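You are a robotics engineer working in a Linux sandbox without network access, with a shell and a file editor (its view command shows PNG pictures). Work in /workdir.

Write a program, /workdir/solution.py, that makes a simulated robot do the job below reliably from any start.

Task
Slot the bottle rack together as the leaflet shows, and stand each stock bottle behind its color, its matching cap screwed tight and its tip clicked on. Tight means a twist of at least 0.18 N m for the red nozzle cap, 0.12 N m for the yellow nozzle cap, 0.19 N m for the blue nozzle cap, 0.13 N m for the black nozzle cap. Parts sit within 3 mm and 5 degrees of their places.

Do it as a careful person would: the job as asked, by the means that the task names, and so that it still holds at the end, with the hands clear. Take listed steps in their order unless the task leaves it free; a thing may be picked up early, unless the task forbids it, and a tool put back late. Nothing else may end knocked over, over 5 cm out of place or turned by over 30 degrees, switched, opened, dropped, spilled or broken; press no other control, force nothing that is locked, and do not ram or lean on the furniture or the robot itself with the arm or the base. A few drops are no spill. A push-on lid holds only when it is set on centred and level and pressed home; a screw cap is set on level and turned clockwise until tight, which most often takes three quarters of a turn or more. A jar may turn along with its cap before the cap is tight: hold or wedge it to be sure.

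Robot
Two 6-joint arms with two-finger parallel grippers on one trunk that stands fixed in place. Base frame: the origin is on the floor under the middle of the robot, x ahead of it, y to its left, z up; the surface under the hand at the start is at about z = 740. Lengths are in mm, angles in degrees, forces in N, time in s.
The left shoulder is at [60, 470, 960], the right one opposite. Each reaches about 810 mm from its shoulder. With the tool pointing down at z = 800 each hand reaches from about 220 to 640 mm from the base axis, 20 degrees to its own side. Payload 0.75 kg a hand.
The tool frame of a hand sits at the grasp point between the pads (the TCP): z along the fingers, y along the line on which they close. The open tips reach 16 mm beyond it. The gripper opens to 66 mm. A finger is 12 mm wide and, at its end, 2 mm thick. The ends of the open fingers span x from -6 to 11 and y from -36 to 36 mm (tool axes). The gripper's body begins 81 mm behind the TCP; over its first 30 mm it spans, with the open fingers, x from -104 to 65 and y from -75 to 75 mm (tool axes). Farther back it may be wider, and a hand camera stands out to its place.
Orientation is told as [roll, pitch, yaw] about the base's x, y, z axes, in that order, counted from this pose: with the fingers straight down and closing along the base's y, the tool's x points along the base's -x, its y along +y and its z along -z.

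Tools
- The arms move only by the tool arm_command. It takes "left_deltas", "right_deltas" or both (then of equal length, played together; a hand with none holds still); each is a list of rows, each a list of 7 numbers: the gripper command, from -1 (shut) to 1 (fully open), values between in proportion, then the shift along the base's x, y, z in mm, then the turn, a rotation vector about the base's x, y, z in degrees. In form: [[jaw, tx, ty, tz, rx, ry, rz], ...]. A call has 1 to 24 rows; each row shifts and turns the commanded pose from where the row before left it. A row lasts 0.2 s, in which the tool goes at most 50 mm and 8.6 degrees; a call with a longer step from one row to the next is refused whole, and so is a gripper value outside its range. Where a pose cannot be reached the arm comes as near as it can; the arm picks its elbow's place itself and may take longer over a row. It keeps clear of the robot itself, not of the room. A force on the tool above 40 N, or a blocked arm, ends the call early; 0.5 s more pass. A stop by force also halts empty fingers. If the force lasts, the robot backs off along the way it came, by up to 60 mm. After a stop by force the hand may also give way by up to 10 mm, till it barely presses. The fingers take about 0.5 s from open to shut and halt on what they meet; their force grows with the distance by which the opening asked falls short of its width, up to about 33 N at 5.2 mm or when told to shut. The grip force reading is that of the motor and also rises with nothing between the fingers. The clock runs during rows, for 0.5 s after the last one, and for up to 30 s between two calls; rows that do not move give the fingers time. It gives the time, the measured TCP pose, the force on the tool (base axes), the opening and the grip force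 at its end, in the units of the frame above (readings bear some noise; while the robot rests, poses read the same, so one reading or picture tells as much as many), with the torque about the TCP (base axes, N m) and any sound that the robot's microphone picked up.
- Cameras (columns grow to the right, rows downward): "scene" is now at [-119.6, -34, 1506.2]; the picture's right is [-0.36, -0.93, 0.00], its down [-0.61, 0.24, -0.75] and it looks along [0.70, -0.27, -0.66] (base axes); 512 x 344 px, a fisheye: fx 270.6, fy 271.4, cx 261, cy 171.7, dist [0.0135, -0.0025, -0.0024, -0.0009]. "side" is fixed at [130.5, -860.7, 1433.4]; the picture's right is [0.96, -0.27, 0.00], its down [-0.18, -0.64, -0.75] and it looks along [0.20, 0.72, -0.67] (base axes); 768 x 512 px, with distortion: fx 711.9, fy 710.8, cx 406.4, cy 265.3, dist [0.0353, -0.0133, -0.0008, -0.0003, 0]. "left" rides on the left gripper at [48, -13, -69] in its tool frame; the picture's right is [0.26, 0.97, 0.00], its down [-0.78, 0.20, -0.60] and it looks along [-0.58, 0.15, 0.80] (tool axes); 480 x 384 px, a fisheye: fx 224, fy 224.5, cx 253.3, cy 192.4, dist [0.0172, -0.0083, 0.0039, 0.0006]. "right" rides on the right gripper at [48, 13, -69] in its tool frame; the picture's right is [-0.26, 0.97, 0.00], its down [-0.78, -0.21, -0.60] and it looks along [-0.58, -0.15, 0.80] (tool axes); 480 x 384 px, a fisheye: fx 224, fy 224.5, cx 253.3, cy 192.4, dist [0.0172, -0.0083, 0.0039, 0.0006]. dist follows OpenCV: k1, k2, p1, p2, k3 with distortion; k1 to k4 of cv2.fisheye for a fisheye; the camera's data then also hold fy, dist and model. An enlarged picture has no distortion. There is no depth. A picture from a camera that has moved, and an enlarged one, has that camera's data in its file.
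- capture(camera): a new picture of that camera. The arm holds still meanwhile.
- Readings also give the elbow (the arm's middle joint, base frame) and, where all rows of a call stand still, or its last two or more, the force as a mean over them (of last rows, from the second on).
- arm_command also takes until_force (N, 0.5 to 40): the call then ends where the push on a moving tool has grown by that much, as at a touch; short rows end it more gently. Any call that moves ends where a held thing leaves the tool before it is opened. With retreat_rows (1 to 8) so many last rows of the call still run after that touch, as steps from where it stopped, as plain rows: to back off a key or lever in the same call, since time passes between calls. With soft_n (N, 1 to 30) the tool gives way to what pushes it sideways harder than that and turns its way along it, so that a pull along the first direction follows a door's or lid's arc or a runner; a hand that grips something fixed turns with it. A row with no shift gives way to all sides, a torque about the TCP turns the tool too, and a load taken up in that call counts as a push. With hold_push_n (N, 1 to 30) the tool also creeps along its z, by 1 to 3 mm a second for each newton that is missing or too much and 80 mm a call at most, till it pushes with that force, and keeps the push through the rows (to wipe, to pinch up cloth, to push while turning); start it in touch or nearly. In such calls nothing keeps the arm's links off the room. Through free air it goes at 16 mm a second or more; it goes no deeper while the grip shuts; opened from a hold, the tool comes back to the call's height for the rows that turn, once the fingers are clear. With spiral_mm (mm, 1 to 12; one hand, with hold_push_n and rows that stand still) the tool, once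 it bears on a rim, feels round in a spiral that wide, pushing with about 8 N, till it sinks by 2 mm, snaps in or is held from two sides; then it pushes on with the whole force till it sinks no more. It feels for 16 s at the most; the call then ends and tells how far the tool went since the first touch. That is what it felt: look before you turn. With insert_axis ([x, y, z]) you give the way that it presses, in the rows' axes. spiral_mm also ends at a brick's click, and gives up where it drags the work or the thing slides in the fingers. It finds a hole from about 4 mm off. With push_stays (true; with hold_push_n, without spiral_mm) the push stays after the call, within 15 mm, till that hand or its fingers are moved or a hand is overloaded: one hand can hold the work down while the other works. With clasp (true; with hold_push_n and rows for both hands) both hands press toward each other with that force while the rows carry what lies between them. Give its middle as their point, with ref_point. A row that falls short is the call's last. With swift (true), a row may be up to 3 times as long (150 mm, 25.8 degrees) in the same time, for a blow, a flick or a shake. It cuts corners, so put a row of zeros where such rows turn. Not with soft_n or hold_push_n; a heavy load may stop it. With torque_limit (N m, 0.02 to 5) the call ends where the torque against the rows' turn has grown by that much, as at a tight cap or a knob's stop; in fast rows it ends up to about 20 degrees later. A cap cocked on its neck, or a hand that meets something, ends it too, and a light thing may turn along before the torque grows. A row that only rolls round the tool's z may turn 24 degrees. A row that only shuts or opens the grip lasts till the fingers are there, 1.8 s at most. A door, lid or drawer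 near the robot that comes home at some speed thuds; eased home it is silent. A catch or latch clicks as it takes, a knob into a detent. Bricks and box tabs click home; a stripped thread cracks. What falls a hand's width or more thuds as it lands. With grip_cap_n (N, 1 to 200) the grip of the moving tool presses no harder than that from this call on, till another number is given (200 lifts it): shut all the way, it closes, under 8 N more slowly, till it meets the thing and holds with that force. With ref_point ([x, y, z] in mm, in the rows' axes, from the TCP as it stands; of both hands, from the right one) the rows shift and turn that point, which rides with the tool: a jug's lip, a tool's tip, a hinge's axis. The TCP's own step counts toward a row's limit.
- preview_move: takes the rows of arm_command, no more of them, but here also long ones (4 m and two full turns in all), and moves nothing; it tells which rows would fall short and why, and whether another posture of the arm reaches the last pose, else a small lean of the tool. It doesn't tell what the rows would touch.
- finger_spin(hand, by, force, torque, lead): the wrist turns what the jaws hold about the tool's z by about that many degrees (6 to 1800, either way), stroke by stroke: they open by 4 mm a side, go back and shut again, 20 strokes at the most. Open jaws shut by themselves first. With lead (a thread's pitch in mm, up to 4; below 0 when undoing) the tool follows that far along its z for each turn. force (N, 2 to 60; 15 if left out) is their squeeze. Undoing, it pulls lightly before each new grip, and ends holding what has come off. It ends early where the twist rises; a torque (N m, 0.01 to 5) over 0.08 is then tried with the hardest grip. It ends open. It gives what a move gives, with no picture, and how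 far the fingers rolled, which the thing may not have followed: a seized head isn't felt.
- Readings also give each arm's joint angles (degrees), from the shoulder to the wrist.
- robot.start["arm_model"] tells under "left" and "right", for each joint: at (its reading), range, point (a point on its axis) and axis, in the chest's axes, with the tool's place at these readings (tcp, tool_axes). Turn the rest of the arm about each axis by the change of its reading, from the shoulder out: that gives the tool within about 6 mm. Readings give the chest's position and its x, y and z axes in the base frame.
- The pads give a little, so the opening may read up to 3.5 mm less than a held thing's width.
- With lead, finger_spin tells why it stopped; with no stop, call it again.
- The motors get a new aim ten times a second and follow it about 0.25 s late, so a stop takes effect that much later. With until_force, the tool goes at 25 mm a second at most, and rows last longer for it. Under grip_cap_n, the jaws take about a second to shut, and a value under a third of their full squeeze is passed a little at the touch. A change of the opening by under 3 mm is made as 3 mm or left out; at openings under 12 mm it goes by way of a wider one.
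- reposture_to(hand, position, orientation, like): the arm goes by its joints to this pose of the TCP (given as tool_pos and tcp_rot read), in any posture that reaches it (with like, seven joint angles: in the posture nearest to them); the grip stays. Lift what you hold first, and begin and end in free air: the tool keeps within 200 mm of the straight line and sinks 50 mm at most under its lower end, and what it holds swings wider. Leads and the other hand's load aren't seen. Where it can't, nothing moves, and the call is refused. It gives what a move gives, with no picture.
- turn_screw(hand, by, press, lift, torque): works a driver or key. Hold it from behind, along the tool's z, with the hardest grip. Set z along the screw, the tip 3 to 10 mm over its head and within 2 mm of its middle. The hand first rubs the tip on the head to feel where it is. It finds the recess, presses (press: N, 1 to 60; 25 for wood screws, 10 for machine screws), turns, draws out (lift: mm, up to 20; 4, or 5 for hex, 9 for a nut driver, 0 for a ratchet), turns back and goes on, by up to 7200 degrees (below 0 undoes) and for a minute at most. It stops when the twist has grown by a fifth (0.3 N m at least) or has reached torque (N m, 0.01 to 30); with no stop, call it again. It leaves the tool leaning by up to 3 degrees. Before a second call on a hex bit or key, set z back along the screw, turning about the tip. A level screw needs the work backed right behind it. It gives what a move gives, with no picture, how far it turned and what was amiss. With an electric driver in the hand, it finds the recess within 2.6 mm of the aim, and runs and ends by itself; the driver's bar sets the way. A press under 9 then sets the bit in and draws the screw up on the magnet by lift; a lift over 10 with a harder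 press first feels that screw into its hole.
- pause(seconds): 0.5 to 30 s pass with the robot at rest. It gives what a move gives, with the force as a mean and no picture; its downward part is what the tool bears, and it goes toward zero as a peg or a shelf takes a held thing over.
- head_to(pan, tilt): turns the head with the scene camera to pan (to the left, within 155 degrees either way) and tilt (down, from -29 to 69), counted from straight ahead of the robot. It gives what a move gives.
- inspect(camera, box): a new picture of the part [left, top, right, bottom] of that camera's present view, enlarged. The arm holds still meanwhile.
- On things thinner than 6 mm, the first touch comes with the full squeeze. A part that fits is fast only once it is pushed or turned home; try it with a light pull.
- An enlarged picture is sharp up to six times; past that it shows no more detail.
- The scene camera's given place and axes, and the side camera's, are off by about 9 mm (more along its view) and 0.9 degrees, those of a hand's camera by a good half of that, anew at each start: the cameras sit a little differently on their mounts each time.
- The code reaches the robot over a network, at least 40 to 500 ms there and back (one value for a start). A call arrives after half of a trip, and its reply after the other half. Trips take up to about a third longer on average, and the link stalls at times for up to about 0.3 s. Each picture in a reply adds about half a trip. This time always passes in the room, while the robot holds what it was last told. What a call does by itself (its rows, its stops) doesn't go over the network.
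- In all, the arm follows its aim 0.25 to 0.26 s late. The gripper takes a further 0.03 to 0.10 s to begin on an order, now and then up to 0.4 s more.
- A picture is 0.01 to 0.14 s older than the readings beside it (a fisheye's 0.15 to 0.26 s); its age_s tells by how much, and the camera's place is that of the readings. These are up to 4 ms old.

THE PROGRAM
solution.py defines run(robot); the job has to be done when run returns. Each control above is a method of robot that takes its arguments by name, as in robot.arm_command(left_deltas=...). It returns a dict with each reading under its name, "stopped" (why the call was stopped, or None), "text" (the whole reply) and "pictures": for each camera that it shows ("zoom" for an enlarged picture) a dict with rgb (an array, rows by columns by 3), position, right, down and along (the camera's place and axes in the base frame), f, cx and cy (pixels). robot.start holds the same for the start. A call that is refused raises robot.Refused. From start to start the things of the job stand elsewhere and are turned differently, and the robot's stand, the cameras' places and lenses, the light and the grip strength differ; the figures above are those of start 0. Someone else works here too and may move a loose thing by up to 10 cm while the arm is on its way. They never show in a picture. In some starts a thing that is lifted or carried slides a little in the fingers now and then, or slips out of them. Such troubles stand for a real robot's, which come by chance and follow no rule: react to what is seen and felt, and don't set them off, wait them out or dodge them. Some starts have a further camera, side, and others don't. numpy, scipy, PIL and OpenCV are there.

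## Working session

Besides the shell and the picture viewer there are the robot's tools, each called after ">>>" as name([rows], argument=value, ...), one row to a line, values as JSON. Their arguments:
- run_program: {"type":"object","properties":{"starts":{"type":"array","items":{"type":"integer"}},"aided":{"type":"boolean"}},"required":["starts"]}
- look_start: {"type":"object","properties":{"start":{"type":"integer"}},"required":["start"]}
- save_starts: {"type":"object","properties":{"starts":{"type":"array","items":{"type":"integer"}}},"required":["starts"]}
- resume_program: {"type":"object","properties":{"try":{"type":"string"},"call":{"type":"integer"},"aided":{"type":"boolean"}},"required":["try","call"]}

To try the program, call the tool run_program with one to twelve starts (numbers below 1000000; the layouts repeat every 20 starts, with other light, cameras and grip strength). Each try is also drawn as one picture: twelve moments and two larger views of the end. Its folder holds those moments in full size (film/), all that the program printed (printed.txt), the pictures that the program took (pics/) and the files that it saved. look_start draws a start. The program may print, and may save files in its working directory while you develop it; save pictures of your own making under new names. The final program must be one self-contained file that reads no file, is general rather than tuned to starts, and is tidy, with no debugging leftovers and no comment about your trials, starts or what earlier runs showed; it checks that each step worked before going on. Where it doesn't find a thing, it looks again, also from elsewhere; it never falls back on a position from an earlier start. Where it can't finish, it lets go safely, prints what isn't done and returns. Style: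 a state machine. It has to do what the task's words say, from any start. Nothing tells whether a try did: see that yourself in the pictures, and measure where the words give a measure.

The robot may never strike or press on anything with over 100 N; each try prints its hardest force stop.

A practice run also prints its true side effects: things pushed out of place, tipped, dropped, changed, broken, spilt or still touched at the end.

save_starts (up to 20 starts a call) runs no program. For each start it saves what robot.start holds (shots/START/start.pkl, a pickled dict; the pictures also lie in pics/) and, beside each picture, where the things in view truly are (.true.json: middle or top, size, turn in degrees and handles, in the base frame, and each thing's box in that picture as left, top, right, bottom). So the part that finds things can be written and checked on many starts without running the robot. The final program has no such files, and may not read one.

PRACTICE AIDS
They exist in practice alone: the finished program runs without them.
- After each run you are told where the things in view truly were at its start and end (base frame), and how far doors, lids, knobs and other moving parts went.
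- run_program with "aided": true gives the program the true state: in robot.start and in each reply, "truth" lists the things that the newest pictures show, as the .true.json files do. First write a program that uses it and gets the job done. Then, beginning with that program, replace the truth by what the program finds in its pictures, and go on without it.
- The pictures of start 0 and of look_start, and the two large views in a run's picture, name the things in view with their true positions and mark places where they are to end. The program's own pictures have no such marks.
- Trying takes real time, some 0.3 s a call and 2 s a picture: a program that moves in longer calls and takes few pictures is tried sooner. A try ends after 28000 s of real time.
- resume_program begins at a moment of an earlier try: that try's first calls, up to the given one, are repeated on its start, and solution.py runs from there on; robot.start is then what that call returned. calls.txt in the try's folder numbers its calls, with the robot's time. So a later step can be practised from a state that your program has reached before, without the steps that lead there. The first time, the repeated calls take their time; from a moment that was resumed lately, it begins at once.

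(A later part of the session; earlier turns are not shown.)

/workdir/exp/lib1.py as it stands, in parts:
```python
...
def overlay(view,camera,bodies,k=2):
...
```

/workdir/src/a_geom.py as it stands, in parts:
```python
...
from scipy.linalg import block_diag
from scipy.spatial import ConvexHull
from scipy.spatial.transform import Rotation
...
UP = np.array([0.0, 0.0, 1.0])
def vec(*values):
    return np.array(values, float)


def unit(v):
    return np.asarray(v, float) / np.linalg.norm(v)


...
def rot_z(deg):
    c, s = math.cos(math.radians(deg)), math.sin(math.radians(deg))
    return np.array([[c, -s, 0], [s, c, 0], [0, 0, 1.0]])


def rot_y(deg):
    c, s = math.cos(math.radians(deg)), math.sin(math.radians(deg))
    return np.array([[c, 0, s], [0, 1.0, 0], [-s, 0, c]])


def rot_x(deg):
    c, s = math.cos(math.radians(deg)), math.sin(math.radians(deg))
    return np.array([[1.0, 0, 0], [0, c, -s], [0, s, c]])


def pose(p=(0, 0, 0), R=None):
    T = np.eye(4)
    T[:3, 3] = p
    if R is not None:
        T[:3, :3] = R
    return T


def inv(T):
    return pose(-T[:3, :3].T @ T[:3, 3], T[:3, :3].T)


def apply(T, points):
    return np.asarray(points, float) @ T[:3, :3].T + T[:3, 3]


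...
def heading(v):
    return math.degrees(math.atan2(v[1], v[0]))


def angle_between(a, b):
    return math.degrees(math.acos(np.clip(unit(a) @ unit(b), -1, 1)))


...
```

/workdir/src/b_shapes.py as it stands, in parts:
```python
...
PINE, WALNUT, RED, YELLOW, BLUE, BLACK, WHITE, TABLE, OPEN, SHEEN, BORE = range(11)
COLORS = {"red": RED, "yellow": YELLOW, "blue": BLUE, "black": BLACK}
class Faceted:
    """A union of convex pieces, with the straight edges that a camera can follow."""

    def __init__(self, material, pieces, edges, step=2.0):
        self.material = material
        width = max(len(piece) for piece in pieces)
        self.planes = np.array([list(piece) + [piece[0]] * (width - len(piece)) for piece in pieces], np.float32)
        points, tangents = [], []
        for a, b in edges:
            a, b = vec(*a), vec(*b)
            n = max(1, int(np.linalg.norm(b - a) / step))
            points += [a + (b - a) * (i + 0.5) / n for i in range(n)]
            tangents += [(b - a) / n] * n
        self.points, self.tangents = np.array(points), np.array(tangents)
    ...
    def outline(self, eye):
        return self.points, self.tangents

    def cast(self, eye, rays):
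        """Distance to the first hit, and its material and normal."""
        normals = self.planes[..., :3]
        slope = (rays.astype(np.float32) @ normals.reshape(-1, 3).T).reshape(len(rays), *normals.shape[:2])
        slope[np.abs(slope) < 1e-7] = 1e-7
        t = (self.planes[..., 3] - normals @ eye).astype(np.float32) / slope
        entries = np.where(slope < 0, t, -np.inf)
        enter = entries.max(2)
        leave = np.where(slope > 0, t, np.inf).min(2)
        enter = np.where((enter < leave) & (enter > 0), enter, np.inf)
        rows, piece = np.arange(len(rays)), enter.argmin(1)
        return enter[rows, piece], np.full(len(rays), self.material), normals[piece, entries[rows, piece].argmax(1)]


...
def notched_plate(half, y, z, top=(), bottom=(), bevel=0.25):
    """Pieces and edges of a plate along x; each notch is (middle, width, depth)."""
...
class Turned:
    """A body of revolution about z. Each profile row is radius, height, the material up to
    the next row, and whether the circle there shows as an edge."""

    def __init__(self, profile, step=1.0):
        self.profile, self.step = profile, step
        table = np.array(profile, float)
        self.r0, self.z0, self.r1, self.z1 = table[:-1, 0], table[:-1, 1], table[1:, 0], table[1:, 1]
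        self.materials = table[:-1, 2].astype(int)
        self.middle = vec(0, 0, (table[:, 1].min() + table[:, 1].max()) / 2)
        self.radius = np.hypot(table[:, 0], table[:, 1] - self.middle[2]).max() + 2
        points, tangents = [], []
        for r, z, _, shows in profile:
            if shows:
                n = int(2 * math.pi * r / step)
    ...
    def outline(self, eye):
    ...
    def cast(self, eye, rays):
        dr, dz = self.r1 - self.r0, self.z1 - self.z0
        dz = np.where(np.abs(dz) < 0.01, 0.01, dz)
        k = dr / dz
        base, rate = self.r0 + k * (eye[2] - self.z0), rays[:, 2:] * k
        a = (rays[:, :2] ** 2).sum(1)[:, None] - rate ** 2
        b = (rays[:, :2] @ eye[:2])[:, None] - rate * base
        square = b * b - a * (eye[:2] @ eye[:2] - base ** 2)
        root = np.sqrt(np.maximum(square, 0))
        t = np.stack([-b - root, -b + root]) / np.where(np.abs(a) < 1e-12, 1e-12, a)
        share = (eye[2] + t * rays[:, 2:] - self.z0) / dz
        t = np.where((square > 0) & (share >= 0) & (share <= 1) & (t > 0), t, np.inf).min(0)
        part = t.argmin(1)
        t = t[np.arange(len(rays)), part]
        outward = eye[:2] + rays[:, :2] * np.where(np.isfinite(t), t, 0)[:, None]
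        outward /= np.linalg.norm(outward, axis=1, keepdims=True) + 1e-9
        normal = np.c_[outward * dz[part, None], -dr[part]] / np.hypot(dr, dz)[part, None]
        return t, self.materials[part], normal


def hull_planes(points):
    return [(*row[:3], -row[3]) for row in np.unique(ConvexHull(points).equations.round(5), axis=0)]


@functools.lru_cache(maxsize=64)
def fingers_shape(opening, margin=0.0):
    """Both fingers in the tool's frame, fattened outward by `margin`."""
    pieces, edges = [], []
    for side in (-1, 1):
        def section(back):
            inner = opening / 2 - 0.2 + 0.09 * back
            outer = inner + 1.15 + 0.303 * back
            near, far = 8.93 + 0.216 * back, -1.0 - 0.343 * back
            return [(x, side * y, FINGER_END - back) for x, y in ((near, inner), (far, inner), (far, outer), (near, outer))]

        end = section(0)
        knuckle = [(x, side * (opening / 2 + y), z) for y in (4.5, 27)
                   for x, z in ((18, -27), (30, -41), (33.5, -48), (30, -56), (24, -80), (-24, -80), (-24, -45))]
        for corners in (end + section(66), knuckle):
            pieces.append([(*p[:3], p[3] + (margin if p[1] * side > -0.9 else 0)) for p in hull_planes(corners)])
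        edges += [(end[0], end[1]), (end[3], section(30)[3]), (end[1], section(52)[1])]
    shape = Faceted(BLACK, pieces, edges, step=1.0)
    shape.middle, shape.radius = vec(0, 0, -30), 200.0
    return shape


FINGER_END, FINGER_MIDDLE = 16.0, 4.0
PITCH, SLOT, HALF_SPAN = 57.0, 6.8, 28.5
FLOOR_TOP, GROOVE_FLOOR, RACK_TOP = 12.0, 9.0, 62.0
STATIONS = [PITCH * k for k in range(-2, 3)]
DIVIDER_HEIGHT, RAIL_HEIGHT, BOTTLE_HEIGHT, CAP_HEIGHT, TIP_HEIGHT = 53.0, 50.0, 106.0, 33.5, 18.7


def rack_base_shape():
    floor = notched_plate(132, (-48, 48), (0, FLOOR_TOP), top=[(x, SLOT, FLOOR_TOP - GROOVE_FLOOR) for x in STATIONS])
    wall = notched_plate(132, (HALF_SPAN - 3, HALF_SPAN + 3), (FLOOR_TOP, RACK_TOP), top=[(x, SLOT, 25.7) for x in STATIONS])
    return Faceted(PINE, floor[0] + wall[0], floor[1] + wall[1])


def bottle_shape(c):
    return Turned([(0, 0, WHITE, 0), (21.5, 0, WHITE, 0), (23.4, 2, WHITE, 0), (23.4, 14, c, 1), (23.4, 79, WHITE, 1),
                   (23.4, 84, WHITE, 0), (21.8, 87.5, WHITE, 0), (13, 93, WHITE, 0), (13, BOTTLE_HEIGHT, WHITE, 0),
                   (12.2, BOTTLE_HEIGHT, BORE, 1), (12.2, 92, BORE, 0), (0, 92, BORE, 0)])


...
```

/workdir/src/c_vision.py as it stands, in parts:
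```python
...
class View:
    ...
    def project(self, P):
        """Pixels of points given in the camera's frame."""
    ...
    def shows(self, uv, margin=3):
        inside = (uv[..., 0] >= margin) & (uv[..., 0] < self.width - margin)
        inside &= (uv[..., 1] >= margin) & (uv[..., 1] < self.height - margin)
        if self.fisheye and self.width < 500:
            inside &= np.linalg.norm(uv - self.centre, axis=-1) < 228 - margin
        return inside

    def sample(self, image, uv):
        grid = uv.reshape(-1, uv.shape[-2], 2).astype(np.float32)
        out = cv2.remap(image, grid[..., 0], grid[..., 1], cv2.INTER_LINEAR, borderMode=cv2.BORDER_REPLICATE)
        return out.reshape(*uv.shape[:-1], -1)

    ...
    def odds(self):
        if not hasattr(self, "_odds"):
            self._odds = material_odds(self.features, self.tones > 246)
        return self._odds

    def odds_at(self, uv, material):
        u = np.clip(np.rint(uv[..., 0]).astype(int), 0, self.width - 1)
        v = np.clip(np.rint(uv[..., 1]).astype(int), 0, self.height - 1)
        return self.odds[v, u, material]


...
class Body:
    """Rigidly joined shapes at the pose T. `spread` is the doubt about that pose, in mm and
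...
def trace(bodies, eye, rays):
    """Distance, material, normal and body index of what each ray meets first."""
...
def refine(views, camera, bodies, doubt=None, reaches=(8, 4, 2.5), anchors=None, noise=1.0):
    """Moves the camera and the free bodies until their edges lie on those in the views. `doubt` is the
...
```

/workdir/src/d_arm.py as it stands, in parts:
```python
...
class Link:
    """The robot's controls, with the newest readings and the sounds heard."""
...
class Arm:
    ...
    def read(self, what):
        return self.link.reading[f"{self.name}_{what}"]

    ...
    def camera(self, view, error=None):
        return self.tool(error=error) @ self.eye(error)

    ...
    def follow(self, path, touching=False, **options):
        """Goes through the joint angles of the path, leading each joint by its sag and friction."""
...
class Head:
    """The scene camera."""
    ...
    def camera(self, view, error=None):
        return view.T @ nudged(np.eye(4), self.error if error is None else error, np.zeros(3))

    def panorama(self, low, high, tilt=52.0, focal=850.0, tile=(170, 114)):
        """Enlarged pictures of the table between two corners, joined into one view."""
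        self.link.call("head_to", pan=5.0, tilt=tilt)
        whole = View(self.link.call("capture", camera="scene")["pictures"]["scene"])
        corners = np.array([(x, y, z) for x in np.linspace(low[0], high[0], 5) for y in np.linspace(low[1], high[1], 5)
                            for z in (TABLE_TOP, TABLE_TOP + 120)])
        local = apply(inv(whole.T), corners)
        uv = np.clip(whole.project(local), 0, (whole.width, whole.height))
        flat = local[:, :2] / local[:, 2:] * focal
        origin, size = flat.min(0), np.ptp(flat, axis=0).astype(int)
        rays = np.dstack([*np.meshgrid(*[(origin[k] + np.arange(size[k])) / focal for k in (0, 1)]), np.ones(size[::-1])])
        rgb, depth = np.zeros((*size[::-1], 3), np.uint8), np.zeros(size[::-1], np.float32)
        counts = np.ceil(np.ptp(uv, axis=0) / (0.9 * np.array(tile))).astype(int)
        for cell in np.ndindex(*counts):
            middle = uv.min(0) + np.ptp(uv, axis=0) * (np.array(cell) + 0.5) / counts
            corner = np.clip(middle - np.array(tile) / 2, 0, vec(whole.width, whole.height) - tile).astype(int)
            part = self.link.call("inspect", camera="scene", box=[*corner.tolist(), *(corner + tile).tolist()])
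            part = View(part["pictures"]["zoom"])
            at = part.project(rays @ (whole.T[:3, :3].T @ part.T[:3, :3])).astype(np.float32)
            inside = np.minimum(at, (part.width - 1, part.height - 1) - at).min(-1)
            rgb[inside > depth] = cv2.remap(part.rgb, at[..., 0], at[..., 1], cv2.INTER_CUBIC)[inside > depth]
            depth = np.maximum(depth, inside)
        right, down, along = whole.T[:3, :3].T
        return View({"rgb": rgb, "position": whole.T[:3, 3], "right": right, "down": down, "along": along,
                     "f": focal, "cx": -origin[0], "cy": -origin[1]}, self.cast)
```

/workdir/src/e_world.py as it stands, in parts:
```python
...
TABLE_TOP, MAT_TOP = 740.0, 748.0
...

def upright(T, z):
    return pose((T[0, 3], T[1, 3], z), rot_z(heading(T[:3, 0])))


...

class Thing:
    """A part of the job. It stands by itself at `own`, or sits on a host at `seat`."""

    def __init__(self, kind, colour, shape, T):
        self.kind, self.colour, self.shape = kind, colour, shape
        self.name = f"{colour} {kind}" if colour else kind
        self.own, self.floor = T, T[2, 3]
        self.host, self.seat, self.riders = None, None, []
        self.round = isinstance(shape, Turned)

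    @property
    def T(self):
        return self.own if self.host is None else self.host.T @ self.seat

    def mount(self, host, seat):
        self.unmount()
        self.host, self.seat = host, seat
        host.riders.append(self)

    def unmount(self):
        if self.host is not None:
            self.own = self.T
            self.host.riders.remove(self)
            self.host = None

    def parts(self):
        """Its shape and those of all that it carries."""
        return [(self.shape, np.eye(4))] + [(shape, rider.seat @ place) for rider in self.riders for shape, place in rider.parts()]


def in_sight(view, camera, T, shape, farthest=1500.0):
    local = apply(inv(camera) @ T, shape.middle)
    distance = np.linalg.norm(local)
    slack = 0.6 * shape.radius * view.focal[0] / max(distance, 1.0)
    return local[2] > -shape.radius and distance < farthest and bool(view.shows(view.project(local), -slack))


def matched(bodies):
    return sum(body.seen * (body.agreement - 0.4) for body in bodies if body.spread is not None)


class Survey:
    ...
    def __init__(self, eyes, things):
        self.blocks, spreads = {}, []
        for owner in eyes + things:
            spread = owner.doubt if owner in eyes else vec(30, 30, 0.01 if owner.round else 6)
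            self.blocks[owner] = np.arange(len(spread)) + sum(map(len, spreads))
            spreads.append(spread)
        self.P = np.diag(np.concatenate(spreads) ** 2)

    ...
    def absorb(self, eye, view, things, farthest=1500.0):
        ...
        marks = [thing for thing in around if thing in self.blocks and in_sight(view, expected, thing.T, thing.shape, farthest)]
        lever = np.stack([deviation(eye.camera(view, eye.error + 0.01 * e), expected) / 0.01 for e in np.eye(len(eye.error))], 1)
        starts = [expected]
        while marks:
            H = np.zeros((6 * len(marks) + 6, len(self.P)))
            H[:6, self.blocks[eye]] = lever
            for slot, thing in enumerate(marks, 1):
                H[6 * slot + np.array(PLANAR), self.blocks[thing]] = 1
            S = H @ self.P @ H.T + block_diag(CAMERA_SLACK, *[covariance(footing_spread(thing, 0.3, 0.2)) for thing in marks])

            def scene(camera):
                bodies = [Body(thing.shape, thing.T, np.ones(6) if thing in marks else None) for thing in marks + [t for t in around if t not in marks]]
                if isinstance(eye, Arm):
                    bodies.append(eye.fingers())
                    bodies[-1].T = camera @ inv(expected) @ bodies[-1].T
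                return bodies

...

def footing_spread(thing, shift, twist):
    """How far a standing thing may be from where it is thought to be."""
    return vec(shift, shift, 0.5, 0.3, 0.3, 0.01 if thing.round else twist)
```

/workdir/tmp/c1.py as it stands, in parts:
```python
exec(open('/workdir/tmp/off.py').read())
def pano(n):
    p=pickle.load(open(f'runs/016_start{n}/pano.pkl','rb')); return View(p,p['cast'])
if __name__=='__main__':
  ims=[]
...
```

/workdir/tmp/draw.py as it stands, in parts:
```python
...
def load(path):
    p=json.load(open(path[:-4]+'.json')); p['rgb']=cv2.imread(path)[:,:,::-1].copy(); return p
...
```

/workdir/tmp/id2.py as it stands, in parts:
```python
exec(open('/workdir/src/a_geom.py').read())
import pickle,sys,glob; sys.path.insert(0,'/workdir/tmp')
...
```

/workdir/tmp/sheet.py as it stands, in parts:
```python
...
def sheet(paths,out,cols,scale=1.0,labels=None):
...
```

View /workdir/tmp/s1.png

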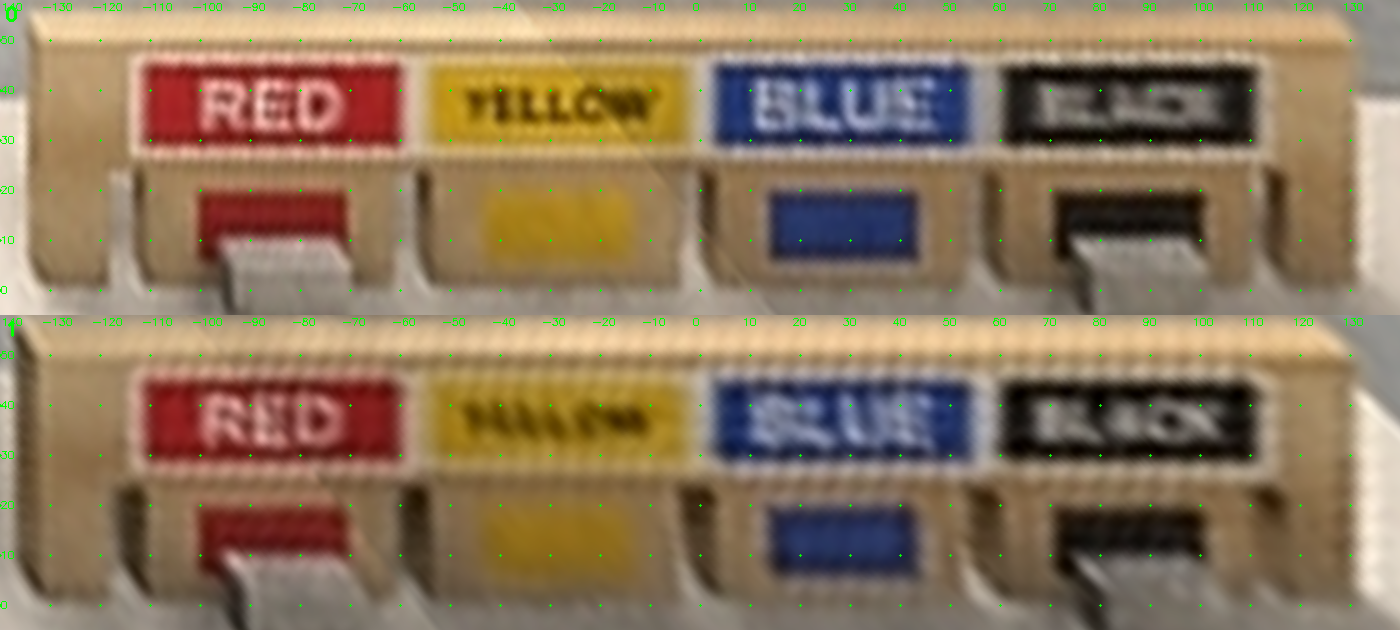

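```bash
cd /workdir; python3 - <<'E'
s=open('src/b_shapes.py').read()
s=s.replace('''    """A union of convex pieces, with the straight edges that a camera can follow."""

    def __init__(self, material, pieces, edges, step=2.0):
        self.material = material
''','''    """A union of convex pieces, with the straight edges that a camera can follow. `blocks` are boxes
    that enclose it; `labels` are (left, right, bottom, top, material) on its face toward -y."""

    def __init__(self, material, pieces, edges, blocks=(), labels=(), step=2.0):
        self.material, self.blocks, self.labels = material, np.array(blocks, float), labels
''')
s=s.replace('''        return enter[rows, piece], np.full(len(rays), self.material), normals[piece, entries[rows, piece].argmax(1)]
''','''        depth, normal = enter[rows, piece], normals[piece, entries[rows, piece].argmax(1)]
        material = np.full(len(rays), self.material)
        x, _, z = (eye + rays * np.minimum(depth, 1e4)[:, None]).T
        for left, right, bottom, top, paint in self.labels:
            material[(normal[:, 1] < -0.9) & (left < x) & (x < right) & (bottom < z) & (z < top)] = paint
        return depth, material, normal

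    def gap(self, points):
        """How far the points lie outside."""
        return box_gap(np.maximum(self.blocks[:, :1] - points, points - self.blocks[:, 1:]))


def box_gap(excess):
    return (np.linalg.norm(np.maximum(excess, 0), axis=-1) + np.minimum(excess.max(-1), 0)).min(0)
''')
s=s.replace('''    """A body of revolution about z. Each profile row is radius, height, the material up to
    the next row, and whether the circle there shows as an edge."""

    def __init__(self, profile, step=1.0):
        self.profile, self.step = profile, step
''','''    """A body of revolution about z. Each profile row is radius, height, the material up to
    the next row, and whether the circle there shows as an edge. `drums` (radius, top) enclose it."""

    def __init__(self, material, profile, drums, step=1.0):
        self.material, self.drums, self.step = material, np.array(drums, float), step
''')
s=s.replace('''        return t, self.materials[part], normal
''','''        return t, self.materials[part], normal

    def gap(self, points):
        height = np.maximum(points[:, 2] - self.drums[:, 1:], -points[:, 2])
        return box_gap(np.dstack([np.hypot(points[:, 0], points[:, 1]) - self.drums[:, :1], height]))
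''')
a=s.index('FINGER_END, FINGER_MIDDLE =')
s=s[:a]+'''@functools.lru_cache(maxsize=64)
def hand_beads(opening):
    """Balls (x, y, z, radius) that fill the fingers, the gripper's body and the camera, in the tool's frame."""
    beads = []
    for back in (1, 6, 11, 17, 24, 32, 41, 51, 62):
        r = 0.6 + 0.15 * back
        across = np.linspace(-1 - 0.343 * back + r, 8.9 + 0.216 * back - r, 3)
        beads += [(x, side * (opening / 2 + 0.09 * back + r), FINGER_END - back, r) for x in across for side in (-1, 1)]
    knuckles = ((8, -34), (22, -48), (0, -52), (-14, -54), (16, -68), (-14, -70))
    beads += [(x, side * (opening / 2 + 16), z, 12) for x, z in knuckles for side in (-1, 1)]
    beads += [(x, y, z, 14) for x in np.linspace(-92, 52, 9) for y in np.linspace(-62, 62, 8) for z in (-94, -126)
              if abs(y) < 50 or abs(x + 5) < 45]
    beads += [(x, y, z, 11) for x, z in ((60, -66), (66, -76), (48, -74)) for y in (-30, -15, 0, 15, 30)]
    return np.array(beads + [(0, 0, -165, 50), (0, 0, -200, 50)], float)


FINGER_END, FINGER_MIDDLE = 16.0, 4.0
PITCH, SLOT, HALF_SPAN = 57.0, 6.8, 28.5
FLOOR_TOP, GROOVE_FLOOR, RACK_TOP = 12.0, 9.0, 62.0
STATIONS = [PITCH * k for k in range(-2, 3)]
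CELLS = {name: PITCH * (k - 1.5) for k, name in enumerate(COLORS)}
DIVIDER_HEIGHT, RAIL_HEIGHT, BOTTLE_HEIGHT, CAP_HEIGHT, TIP_HEIGHT = 53.0, 50.0, 106.0, 33.5, 18.7


def rack_base_shape():
    floor = notched_plate(132, (-48, 48), (0, FLOOR_TOP), top=[(x, SLOT, FLOOR_TOP - GROOVE_FLOOR) for x in STATIONS])
    wall = notched_plate(132, (HALF_SPAN - 3, HALF_SPAN + 3), (FLOOR_TOP, RACK_TOP), top=[(x, SLOT, 25.7) for x in STATIONS])
    blocks = [((-132, -48, 0), (132, 48, FLOOR_TOP)), ((-132, HALF_SPAN - 3, 0), (132, HALF_SPAN + 3, RACK_TOP))]
    return Faceted(PINE, floor[0] + wall[0], floor[1] + wall[1], blocks)


def divider_shape():
    pieces, edges = notched_plate(44, (-3, 3), (0, DIVIDER_HEIGHT), [(-HALF_SPAN, SLOT, 28)], [(HALF_SPAN, SLOT, 28.3)])
    return Faceted(WALNUT, pieces, edges, [((-44, -3, 0), (44, 3, DIVIDER_HEIGHT))], step=1.0)


def rail_shape():
    pieces, edges = notched_plate(132, (-3, 3), (0, RAIL_HEIGHT), bottom=[(x, SLOT, 24.5) for x in STATIONS])
    labels = [(-114, 114, 26.5, 47.5, WHITE)]
    for name, x in CELLS.items():
        labels += [(x - 25.5, x + 25.5, 28.5, 45.3, COLORS[name]), (x - 14.8, x + 14.8, 6, 20, COLORS[name])]
    for left, right, bottom, top, _ in labels[1:]:
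        ring = [(left, -3, bottom), (right, -3, bottom), (right, -3, top), (left, -3, top)]
        edges += zip(ring, ring[1:] + ring[:1])
    return Faceted(PINE, pieces, edges, [((-132, -3, 0), (132, 3, RAIL_HEIGHT))], labels, step=1.5)


def bottle_shape(c):
    return Turned(c, [(0, 0, WHITE, 0), (21.5, 0, WHITE, 0), (23.4, 2, WHITE, 0), (23.4, 14, c, 1), (23.4, 79, WHITE, 1),
                      (23.4, 84, WHITE, 0), (21.8, 87.5, WHITE, 0), (13, 93, WHITE, 0), (13, BOTTLE_HEIGHT, WHITE, 0),
                      (12.2, BOTTLE_HEIGHT, BORE, 1), (12.2, 92, BORE, 0), (0, 92, BORE, 0)], [(23.5, 89), (13, BOTTLE_HEIGHT)])


def cap_shape(c):
    return Turned(c, [(0, 0, c, 0), (16.2, 0, c, 1), (16.2, 13, c, 1), (7.2, 13, c, 0), (4.6, 18.5, c, 0), (3, 18.5, c, 0),
                      (3, 27, c, 0), (1.7, CAP_HEIGHT, c, 1), (0, CAP_HEIGHT, c, 0)],
                  [(16.3, 13), (7, 18.5), (3, CAP_HEIGHT)], step=0.6)


def tip_shape(c):
    return Turned(c, [(0, 0, c, 0), (6.25, 0, c, 1), (6.25, 15, c, 0), (5.6, 17, c, 0), (4.2, TIP_HEIGHT - 0.2, c, 1),
                      (0, TIP_HEIGHT, c, 0)], [(6.25, TIP_HEIGHT)], step=0.5)


BASE, DIVIDER, RAIL = rack_base_shape(), divider_shape(), rail_shape()
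BOTTLE = {name: bottle_shape(c) for name, c in COLORS.items()}
CAP = {name: cap_shape(c) for name, c in COLORS.items()}
TIP = {name: tip_shape(c) for name, c in COLORS.items()}
'''
open('src/b_shapes.py','w').write(s)

s=open('src/c_vision.py').read()
s+='''

def stencil(shape, T, eye):
    """Marks on the shape as seen from the eye and on a rim around it: points, materials, weights."""
    middle = apply(T, shape.middle)
    ahead = unit(middle - eye)
    right = unit(np.cross(ahead, UP + (1e-3, 0, 0)))
    axes = np.array([right, np.cross(ahead, right)])
    offsets = apply(T, shape.outline(apply(inv(T), eye))[0]) - eye
    flat = offsets @ axes.T * (np.linalg.norm(middle - eye) / np.maximum(offsets @ ahead, 20))[:, None]
    step = max(1.5, math.sqrt(np.ptp(flat, axis=0).prod() / 600))
    grid = np.dstack(np.meshgrid(*[np.arange(low - 2.5 * step, high + 2.6 * step, step) for low, high in zip(flat.min(0), flat.max(0))]))
    beside = (middle + grid @ axes).reshape(-1, 3)
    rays = (beside - eye) / np.linalg.norm(beside - eye, axis=1, keepdims=True)
    depth, material, _ = shape.cast(apply(inv(T), eye), rays @ T[:3, :3])
    hit = np.isfinite(depth)
    rim = (cv2.dilate(hit.reshape(grid.shape[:2]).astype(np.uint8), np.ones((5, 5))).ravel() > 0) & ~hit
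    rng = np.random.default_rng(0)
    on, off = rng.permutation(np.flatnonzero(hit & (material <= WHITE)))[:70], rng.permutation(np.flatnonzero(rim))[:50]
    points = np.vstack([eye + rays[on] * depth[on, None], beside[off]])
    weights = np.where(material[on] == WHITE, 0.4, 1.0)
    return (points, np.r_[material[on], np.full(len(off), shape.material)],
            np.r_[weights / max(weights.sum(), 1), np.full(len(off), -1 / max(len(off), 1))])


def hidden_by(view, camera, bodies, coarse=3):
    """The pixels that the bodies cover."""
    uv = np.dstack(np.meshgrid(np.arange(0, view.width, coarse), np.arange(0, view.height, coarse))) + (coarse - 1) / 2
    depth = trace(bodies, camera[:3, 3], view.rays(uv.reshape(-1, 2)) @ camera[:3, :3].T)[0]
    mask = cv2.dilate(np.isfinite(depth).reshape(uv.shape[:2]).astype(np.uint8), np.ones((2, 2)), anchor=(0, 0))
    return np.kron(mask, np.ones((coarse, coarse), np.uint8))[:view.height, :view.width] > 0


def candidates(view, camera, shape, rest, spots, hidden, most):
    """The poses, of a shape that rests on the spots in any heading, that best match the colours."""
    eye, to_camera = camera[:3, 3], inv(camera)
    middle = apply(rest, shape.middle)

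    def chance(points, materials):
        uv = view.project(apply(to_camera, points).astype(np.float32))
        u, v = (np.clip(np.rint(uv[..., k]).astype(int), 0, size - 1) for k, size in enumerate((view.width, view.height)))
        return np.where(view.shows(uv, 0) & ~hidden[v, u], view.odds[v, u, materials], 0.15)

    probes = apply(rest, shape.middle + 0.6 * (shape.points[::len(shape.points) // 12] - shape.middle)) * (0.3, 0.3, 1)
    promise = chance(spots[:, None] + probes, shape.material).mean(1)
    spots = spots[np.argsort(-promise)[:min(2500, (promise > 0.2).sum())]]
    if not len(spots):
        return []
    cells = np.floor(spots[:, :2] / (0.22 * np.linalg.norm(spots.mean(0) - eye)))
    turns = 1 if isinstance(shape, Turned) and rest[2, 2] > 0.99 else int(np.clip(shape.radius / 1.5, 18, 60))
    found = []
    for cell in np.unique(cells, axis=0):
        here = spots[(cells == cell).all(1)]
        for yaw in np.arange(turns) * 360 / turns:
            points, materials, weights = stencil(shape, pose(here.mean(0), rot_z(yaw)) @ rest, eye)
            scores = chance(here[:, None] + (points - here.mean(0)), materials) @ weights
            found += [(scores[k], here[k], yaw) for k in np.argsort(-scores)[:2 * most] if scores[k] > 0.15]
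    best = []
    for score, spot, yaw in sorted(found, key=lambda item: -item[0]):
        T = pose(spot, rot_z(yaw)) @ rest
        if all(np.linalg.norm(apply(U, shape.middle) - spot - middle) > 0.3 * shape.radius + 4
               or angle_between(U[:3, :3] @ rest[0, :3], T[:3, :3] @ rest[0, :3]) > 100 for _, U in best):
            best.append((score, T))
            if len(best) == most:
                break
    return best
'''
open('src/c_vision.py','w').write(s)

s=open('src/d_arm.py').read()
s=s.replace('''            rgb[inside > depth] = cv2.remap(part.rgb, at[..., 0], at[..., 1], cv2.INTER_CUBIC)[inside > depth]
''','''            tones, usual = cv2.remap(part.rgb, at[..., 0], at[..., 1], cv2.INTER_CUBIC), whole.sample(whole.tones, whole.project(rays[::4, ::4]))
            fair = (inside[::4, ::4] > 0) & (np.maximum(usual.max(-1), tones[::4, ::4].max(-1)) < 240) & (usual.min(-1) > 40)
            gain = np.median(usual[fair].sum(-1) / (tones[::4, ::4][fair].sum(-1) + 1)) if fair.sum() > 100 else 1.0
            rgb[inside > depth] = np.minimum(tones[inside > depth] * gain, 255)
''')
open('src/d_arm.py','w').write(s)

s=open('src/e_world.py').read()
a=s.index('class Thing:'); b=s.index('def in_sight')
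s=s[:a]+'''class Thing:
    """A part of the job. It rests by itself at `own`, or sits on a host at `seat`."""

    def __init__(self, kind, colour, shape, T=None):
        self.kind, self.colour, self.shape = kind, colour, shape
        self.name = f"{colour} {kind}" if colour else kind
        self.own, self.host, self.seat, self.riders = T, None, None, []
        self.round = isinstance(shape, Turned)

    @property
    def T(self):
        return self.own if self.host is None else self.host.T @ self.seat

    @property
    def middle(self):
        return apply(self.T, self.shape.middle)

    @property
    def stands(self):
        return self.T[2, 2] > 0.9

    def put(self, T):
        if self.host is None:
            self.own = T
        else:
            self.seat = inv(self.host.T) @ T

    def mount(self, host, seat):
        self.unmount()
        self.host, self.seat = host, seat
        host.riders.append(self)

    def unmount(self):
        if self.host is not None:
            self.own = self.T
            self.host.riders.remove(self)
            self.host = None

    def parts(self, without=()):
        """Its shape and those of all that it carries."""
        return [(self.shape, np.eye(4))] + [(shape, rider.seat @ place) for rider in self.riders if rider not in without
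                                            for shape, place in rider.parts(without)]

    def rests(self):
        """The ways in which it can rest on a level top, with its middle over the origin; standing first."""
        ways = [np.eye(3)] + ([rot_y(90)] if self.round else [] if self.kind == "base" else [rot_x(90), rot_x(-90)])
        return [pose(np.r_[-(R @ self.shape.middle)[:2], -round((self.shape.points @ R[2]).min() - 0.2) if k else 0], R)
                for k, R in enumerate(ways)]


class Table:
    """A map of the bare table top and of the leaflet behind the work, made from a view from the head."""

    CELL, LOW, HIGH = 3.0, vec(150, -600), vec(820, 780)

    def __init__(self, view, camera, things):
        xs, ys = (np.arange(self.LOW[k], self.HIGH[k], self.CELL) for k in (0, 1))
        grid = np.dstack([*np.meshgrid(xs, ys, indexing="ij"), np.full((len(xs), len(ys)), TABLE_TOP)])
        uv = view.project(apply(inv(camera), grid))
        looks = cv2.medianBlur(view.sample(view.features, uv), 3)
        base = next(thing for thing in things if thing.kind == "base")

        def covered(some):
            mask = hidden_by(view, camera, [Body(thing.shape, thing.T) for thing in some], 4).astype(np.float32)
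            return cv2.dilate(view.sample(mask, uv)[..., 0], np.ones((5, 5))) > 0

        under = covered([base])
        reach = base.shape.gap(apply(inv(base.T), grid.reshape(-1, 3))).reshape(under.shape)
        usual = np.median(looks[~under & (reach > 15) & (reach < 70)], axis=0)
        miss = looks - usual
        bare = (np.hypot(miss[..., 0], miss[..., 1]) < 0.075 - 0.2 * miss[..., 2].clip(0, 1)) & (miss[..., 2] > -0.4)
        bare = (bare & view.shows(uv)) | (under & (reach < 60)) | (reach < 14)
        bare = cv2.morphologyEx(bare.astype(np.uint8), cv2.MORPH_CLOSE, np.ones((3, 3)))
        bare = cv2.morphologyEx(bare, cv2.MORPH_OPEN, np.ones((3, 3)))
        _, labels = cv2.connectedComponents(bare, connectivity=4)
        self.bare = labels == np.bincount(labels[reach < 10]).argmax()
        self.space = self.CELL * (cv2.distanceTransform(np.pad(self.bare, 1).astype(np.uint8), cv2.DIST_L2, 5)[1:-1, 1:-1] - 0.5)
        ahead = self.bare | covered([thing for thing in things if thing is not base])
        last = np.where(ahead.any(0), len(xs) - 1 - ahead[::-1].argmax(0), len(xs) - 1)
        self.far = median_filter(xs[last], 15)

    def index(self, points):
        cell = np.rint((np.asarray(points)[..., :2] - self.LOW) / self.CELL).astype(int)
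        return tuple(np.moveaxis(np.clip(cell, 0, np.array(self.bare.shape) - 1), -1, 0))

    def room(self, points):
        """How far the bare top reaches around the points."""
        return self.space[self.index(points)]

    def floor(self, points):
        return np.where(self.bare[self.index(points)], TABLE_TOP, MAT_TOP)

    def before_leaflet(self, points):
        far = self.far[self.index(points)[1]]
        return np.where(far < self.HIGH[0] - 20, far + 0.25 * (points[..., 2] - TABLE_TOP) - points[..., 0], 1e3)


def spots_around(centre, reach, thing):
    """A grid of places for a thing's middle; `reach` is a radius or half the sides of a box."""
    step = np.clip(thing.shape.radius / 12, 2.0, 9.0)
    half = np.ones(2) * reach
    offsets = np.dstack(np.meshgrid(*[np.arange(-h, h + step, step) for h in half])).reshape(-1, 2)
    if np.isscalar(reach):
        offsets = offsets[np.linalg.norm(offsets, axis=1) <= reach]
    return np.asarray(centre[:2]) + offsets


def find(view, camera, thing, spots, others, rests=None, count=1, hidden=None):
    """The best poses for the thing on the spots, each with a verdict from 0 to 1."""
    hidden = hidden_by(view, camera, others) if hidden is None else hidden
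    found = []
    for rest in rests or thing.rests():
        for score, T in candidates(view, camera, thing.shape, rest, spots, hidden, 2 * count + 2):
            body = Body(thing.shape, T, vec(6, 6, 0.5, 0.3, 0.3, 8))
            refine([view], camera, [body] + others, None, (8, 5, 3, 2.5))
            points, materials, weights = stencil(thing.shape, body.T, camera[:3, 3])
            uv = view.project(apply(inv(camera), points))
            open_to_view = view.shows(uv, 0) & (view.sample(hidden.astype(np.float32), uv[None]).ravel() < 0.5)
            inside = open_to_view & (weights > 0)
            colour = view.odds_at(uv[open_to_view], materials[open_to_view]) @ weights[open_to_view] / max(weights[inside].sum(), 0.5)
            if body.seen >= 8:
                found.append((math.sqrt(max(colour, 0) * body.agreement * body.seen / (body.seen + 3)), levelled(body.T, T)))
    best = []
    for verdict, T in sorted(found, key=lambda item: -item[0]):
        if all(np.linalg.norm(apply(T, thing.shape.middle) - apply(U, thing.shape.middle)) > 25 for _, U in best):
            best.append((verdict, T))
    return best[:count]


'''+s[b:]
s=s.replace('''def upright(T, z):
    return pose((T[0, 3], T[1, 3], z), rot_z(heading(T[:3, 0])))
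''','''def levelled(T, before):
    """The pose T with the height and tilt that the thing had before."""
    change = T[:3, :3] @ before[:3, :3].T
    return pose((T[0, 3], T[1, 3], before[2, 3]), rot_z(heading(change[:, 0])) @ before[:3, :3])
''')
s=s.replace('vec(30, 30, 0.01 if owner.round else 6)','vec(30, 30, 6)').replace("return vec(shift, shift, 0.5, 0.3, 0.3, 0.01 if thing.round else twist)","return vec(shift, shift, 0.5, 0.3, 0.3, twist)").replace('def footing_spread(thing, shift','def footing_spread(shift').replace('footing_spread(thing, 0.3, 0.2)) for thing in marks]','footing_spread(0.3, 0.2))] * len(marks)')
open('src/e_world.py','w').write(s)
s=open('src/a_geom.py').read()
s=s.replace('from scipy.spatial import ConvexHull','from scipy.ndimage import median_filter\nfrom scipy.spatial import ConvexHull')
open('src/a_geom.py','w').write(s)
E
cat > tmp/c2.py <<'E'
exec(open('/workdir/tmp/off.py').read())
def pano(n):
    run=glob.glob(f'runs/016_start{n}')[0]
    class FR:
        start=dict(pictures=dict(scene=load(run+'/pics/000_scene.png'))); zs=sorted(glob.glob(run+'/pics/*zoom.png'))
        class Refused(Exception): pass
        def head_to(s,**k): return {}
        def capture(s,**k): return dict(pictures=dict(scene=load(sorted(glob.glob(run+'/pics/*scene.png'))[-1])))
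        def inspect(s,**k): return dict(pictures=dict(zoom=load(s.zs.pop(0))))
    return Head(Link(FR())).panorama((170,-560),(780,760))
def detect(v):
    cam=v.T; things=[]; out=[]
    def go(kind,colour,shape,z,count=1,spots=None,rests=slice(0,1)):
        t=Thing(kind,colour,shape); xy=spots_around((470,100),(310,660),t) if spots is None else spots(t)
        others=[Body(o.shape,o.T) for o in things]; t0=time.time()
        f=find(v,cam,t,np.c_[xy,np.full(len(xy),z)],others,t.rests()[rests],count+1)
        out.append('%s %s(%.1fs)'%(t.name[:3]+t.name[-3:],'/'.join('%.2f'%a for a,_ in f[max(0,count-1):]),time.time()-t0))
        things.extend(Thing(kind,colour,shape,T) for a,T in f[:count])
    go('base',None,BASE,740); go('rail',None,RAIL,748); go('divider',None,DIVIDER,748,5)
    for c in COLORS: go('bottle',c,BOTTLE[c],748)
    tb=Table(v,cam,things); mid=np.mean([t.middle for t in things if t.kind=='bottle'],0)
    def near(t):
        xy=spots_around(mid,400,t); return xy[tb.before_leaflet(np.c_[xy,np.full(len(xy),740)])>0]
    for c in COLORS: go('cap',c,CAP[c],748,1,near)
    for c in COLORS: go('tip',c,TIP[c],748,1,near,slice(0,2))
    print(' '.join(out)); return things,tb
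if __name__=='__main__':
  ims=[]
  for n in map(int,sys.argv[1:]):
    v=pano(n); things,tb=detect(v)
    im=overlay(v,v.T,[Body(t.shape,t.T,np.ones(6)) for t in things],k=1)[:, 250:1500]
    m=np.dstack([tb.bare*160]*3).astype(np.uint8); m[tb.index(np.c_[tb.far,np.arange(len(tb.far))*3-600])]=(0,0,255)
    m=cv2.resize(m[::-1,::-1],(460,224)); im=im.copy(); im[-150:,:308]=cv2.resize(m,(308,150)); ims.append(im)
  sheet(ims,'tmp/s1.png',2,0.8,sys.argv[1:])
E
time python3 tmp/c2.py 100 114 103 108
```

```text
basase 0.84/0.58(8.5s) raiail 0.26/0.23(5.8s) divder 0.42(2.4s) redtle 0.80/0.26(0.4s) yeltle 0.83/0.16(0.6s) blutle 0.82/0.27(0.5s) blatle 0.81/0.23(0.5s) redcap 0.85/0.43(1.2s) yelcap 0.87/0.34(0.6s) blucap 0.88/0.37(0.5s) blacap 0.72/0.29(0.6s) redtip 0.83/0.59(1.3s) yeltip 0.77/0.64(1.2s) blutip 0.85/0.71(1.4s) blatip 0.70/0.56(2.0s)
basase 0.88/0.60(9.5s) raiail 0.70/0.42(5.7s) divder 0.74(4.0s) redtle 0.70/0.32(0.4s) yeltle 0.90/0.31(0.4s) blutle 0.80/0.40(0.5s) blatle 0.86/0.33(0.6s) redcap 0.86/0.16(0.5s) yelcap 0.81/0.12(0.4s) blucap 0.87(0.3s) blacap 0.71/0.16(0.5s) redtip 0.79(0.7s) yeltip 0.61(0.7s) blutip 0.80(0.6s) blatip 0.70/0.33(2.3s)
basase 0.84/0.63(8.3s) raiail 0.66/0.20(4.8s) divder 0.66(2.6s) redtle 0.71/0.32(0.5s) yeltle 0.84/0.24(0.5s) blutle 0.86/0.41(0.4s) blatle 0.85/0.32(0.5s) redcap 0.89/0.20(1.6s) yelcap 0.85(0.8s) blucap 0.90(0.5s) blacap 0.81/0.32(0.7s) redtip 0.83(1.4s) yeltip 0.78(1.2s) blutip 0.86(0.8s) blatip 0.68/0.51(2.0s)
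basase 0.83/0.55(9.0s) raiail 0.26/0.22(7.4s) divder 0.36/0.27(2.6s) redtle 0.72/0.35(0.4s) yeltle 0.85/0.19(0.4s) blutle 0.70/0.29(0.5s) blatle 0.85/0.22(0.5s) redcap 0.84/0.11(0.9s) yelcap 0.83/0.38(0.4s) blucap 0.87/0.36(0.5s) blacap 0.72/0.37(0.5s) redtip 0.80(1.2s) yeltip 0.67/0.64(1.6s) blutip 0.80/0.56(3.2s) blatip 0.63/0.54(2.9s)
real	2m4.152s
user	2m5.655s
sys	0m10.598s
```

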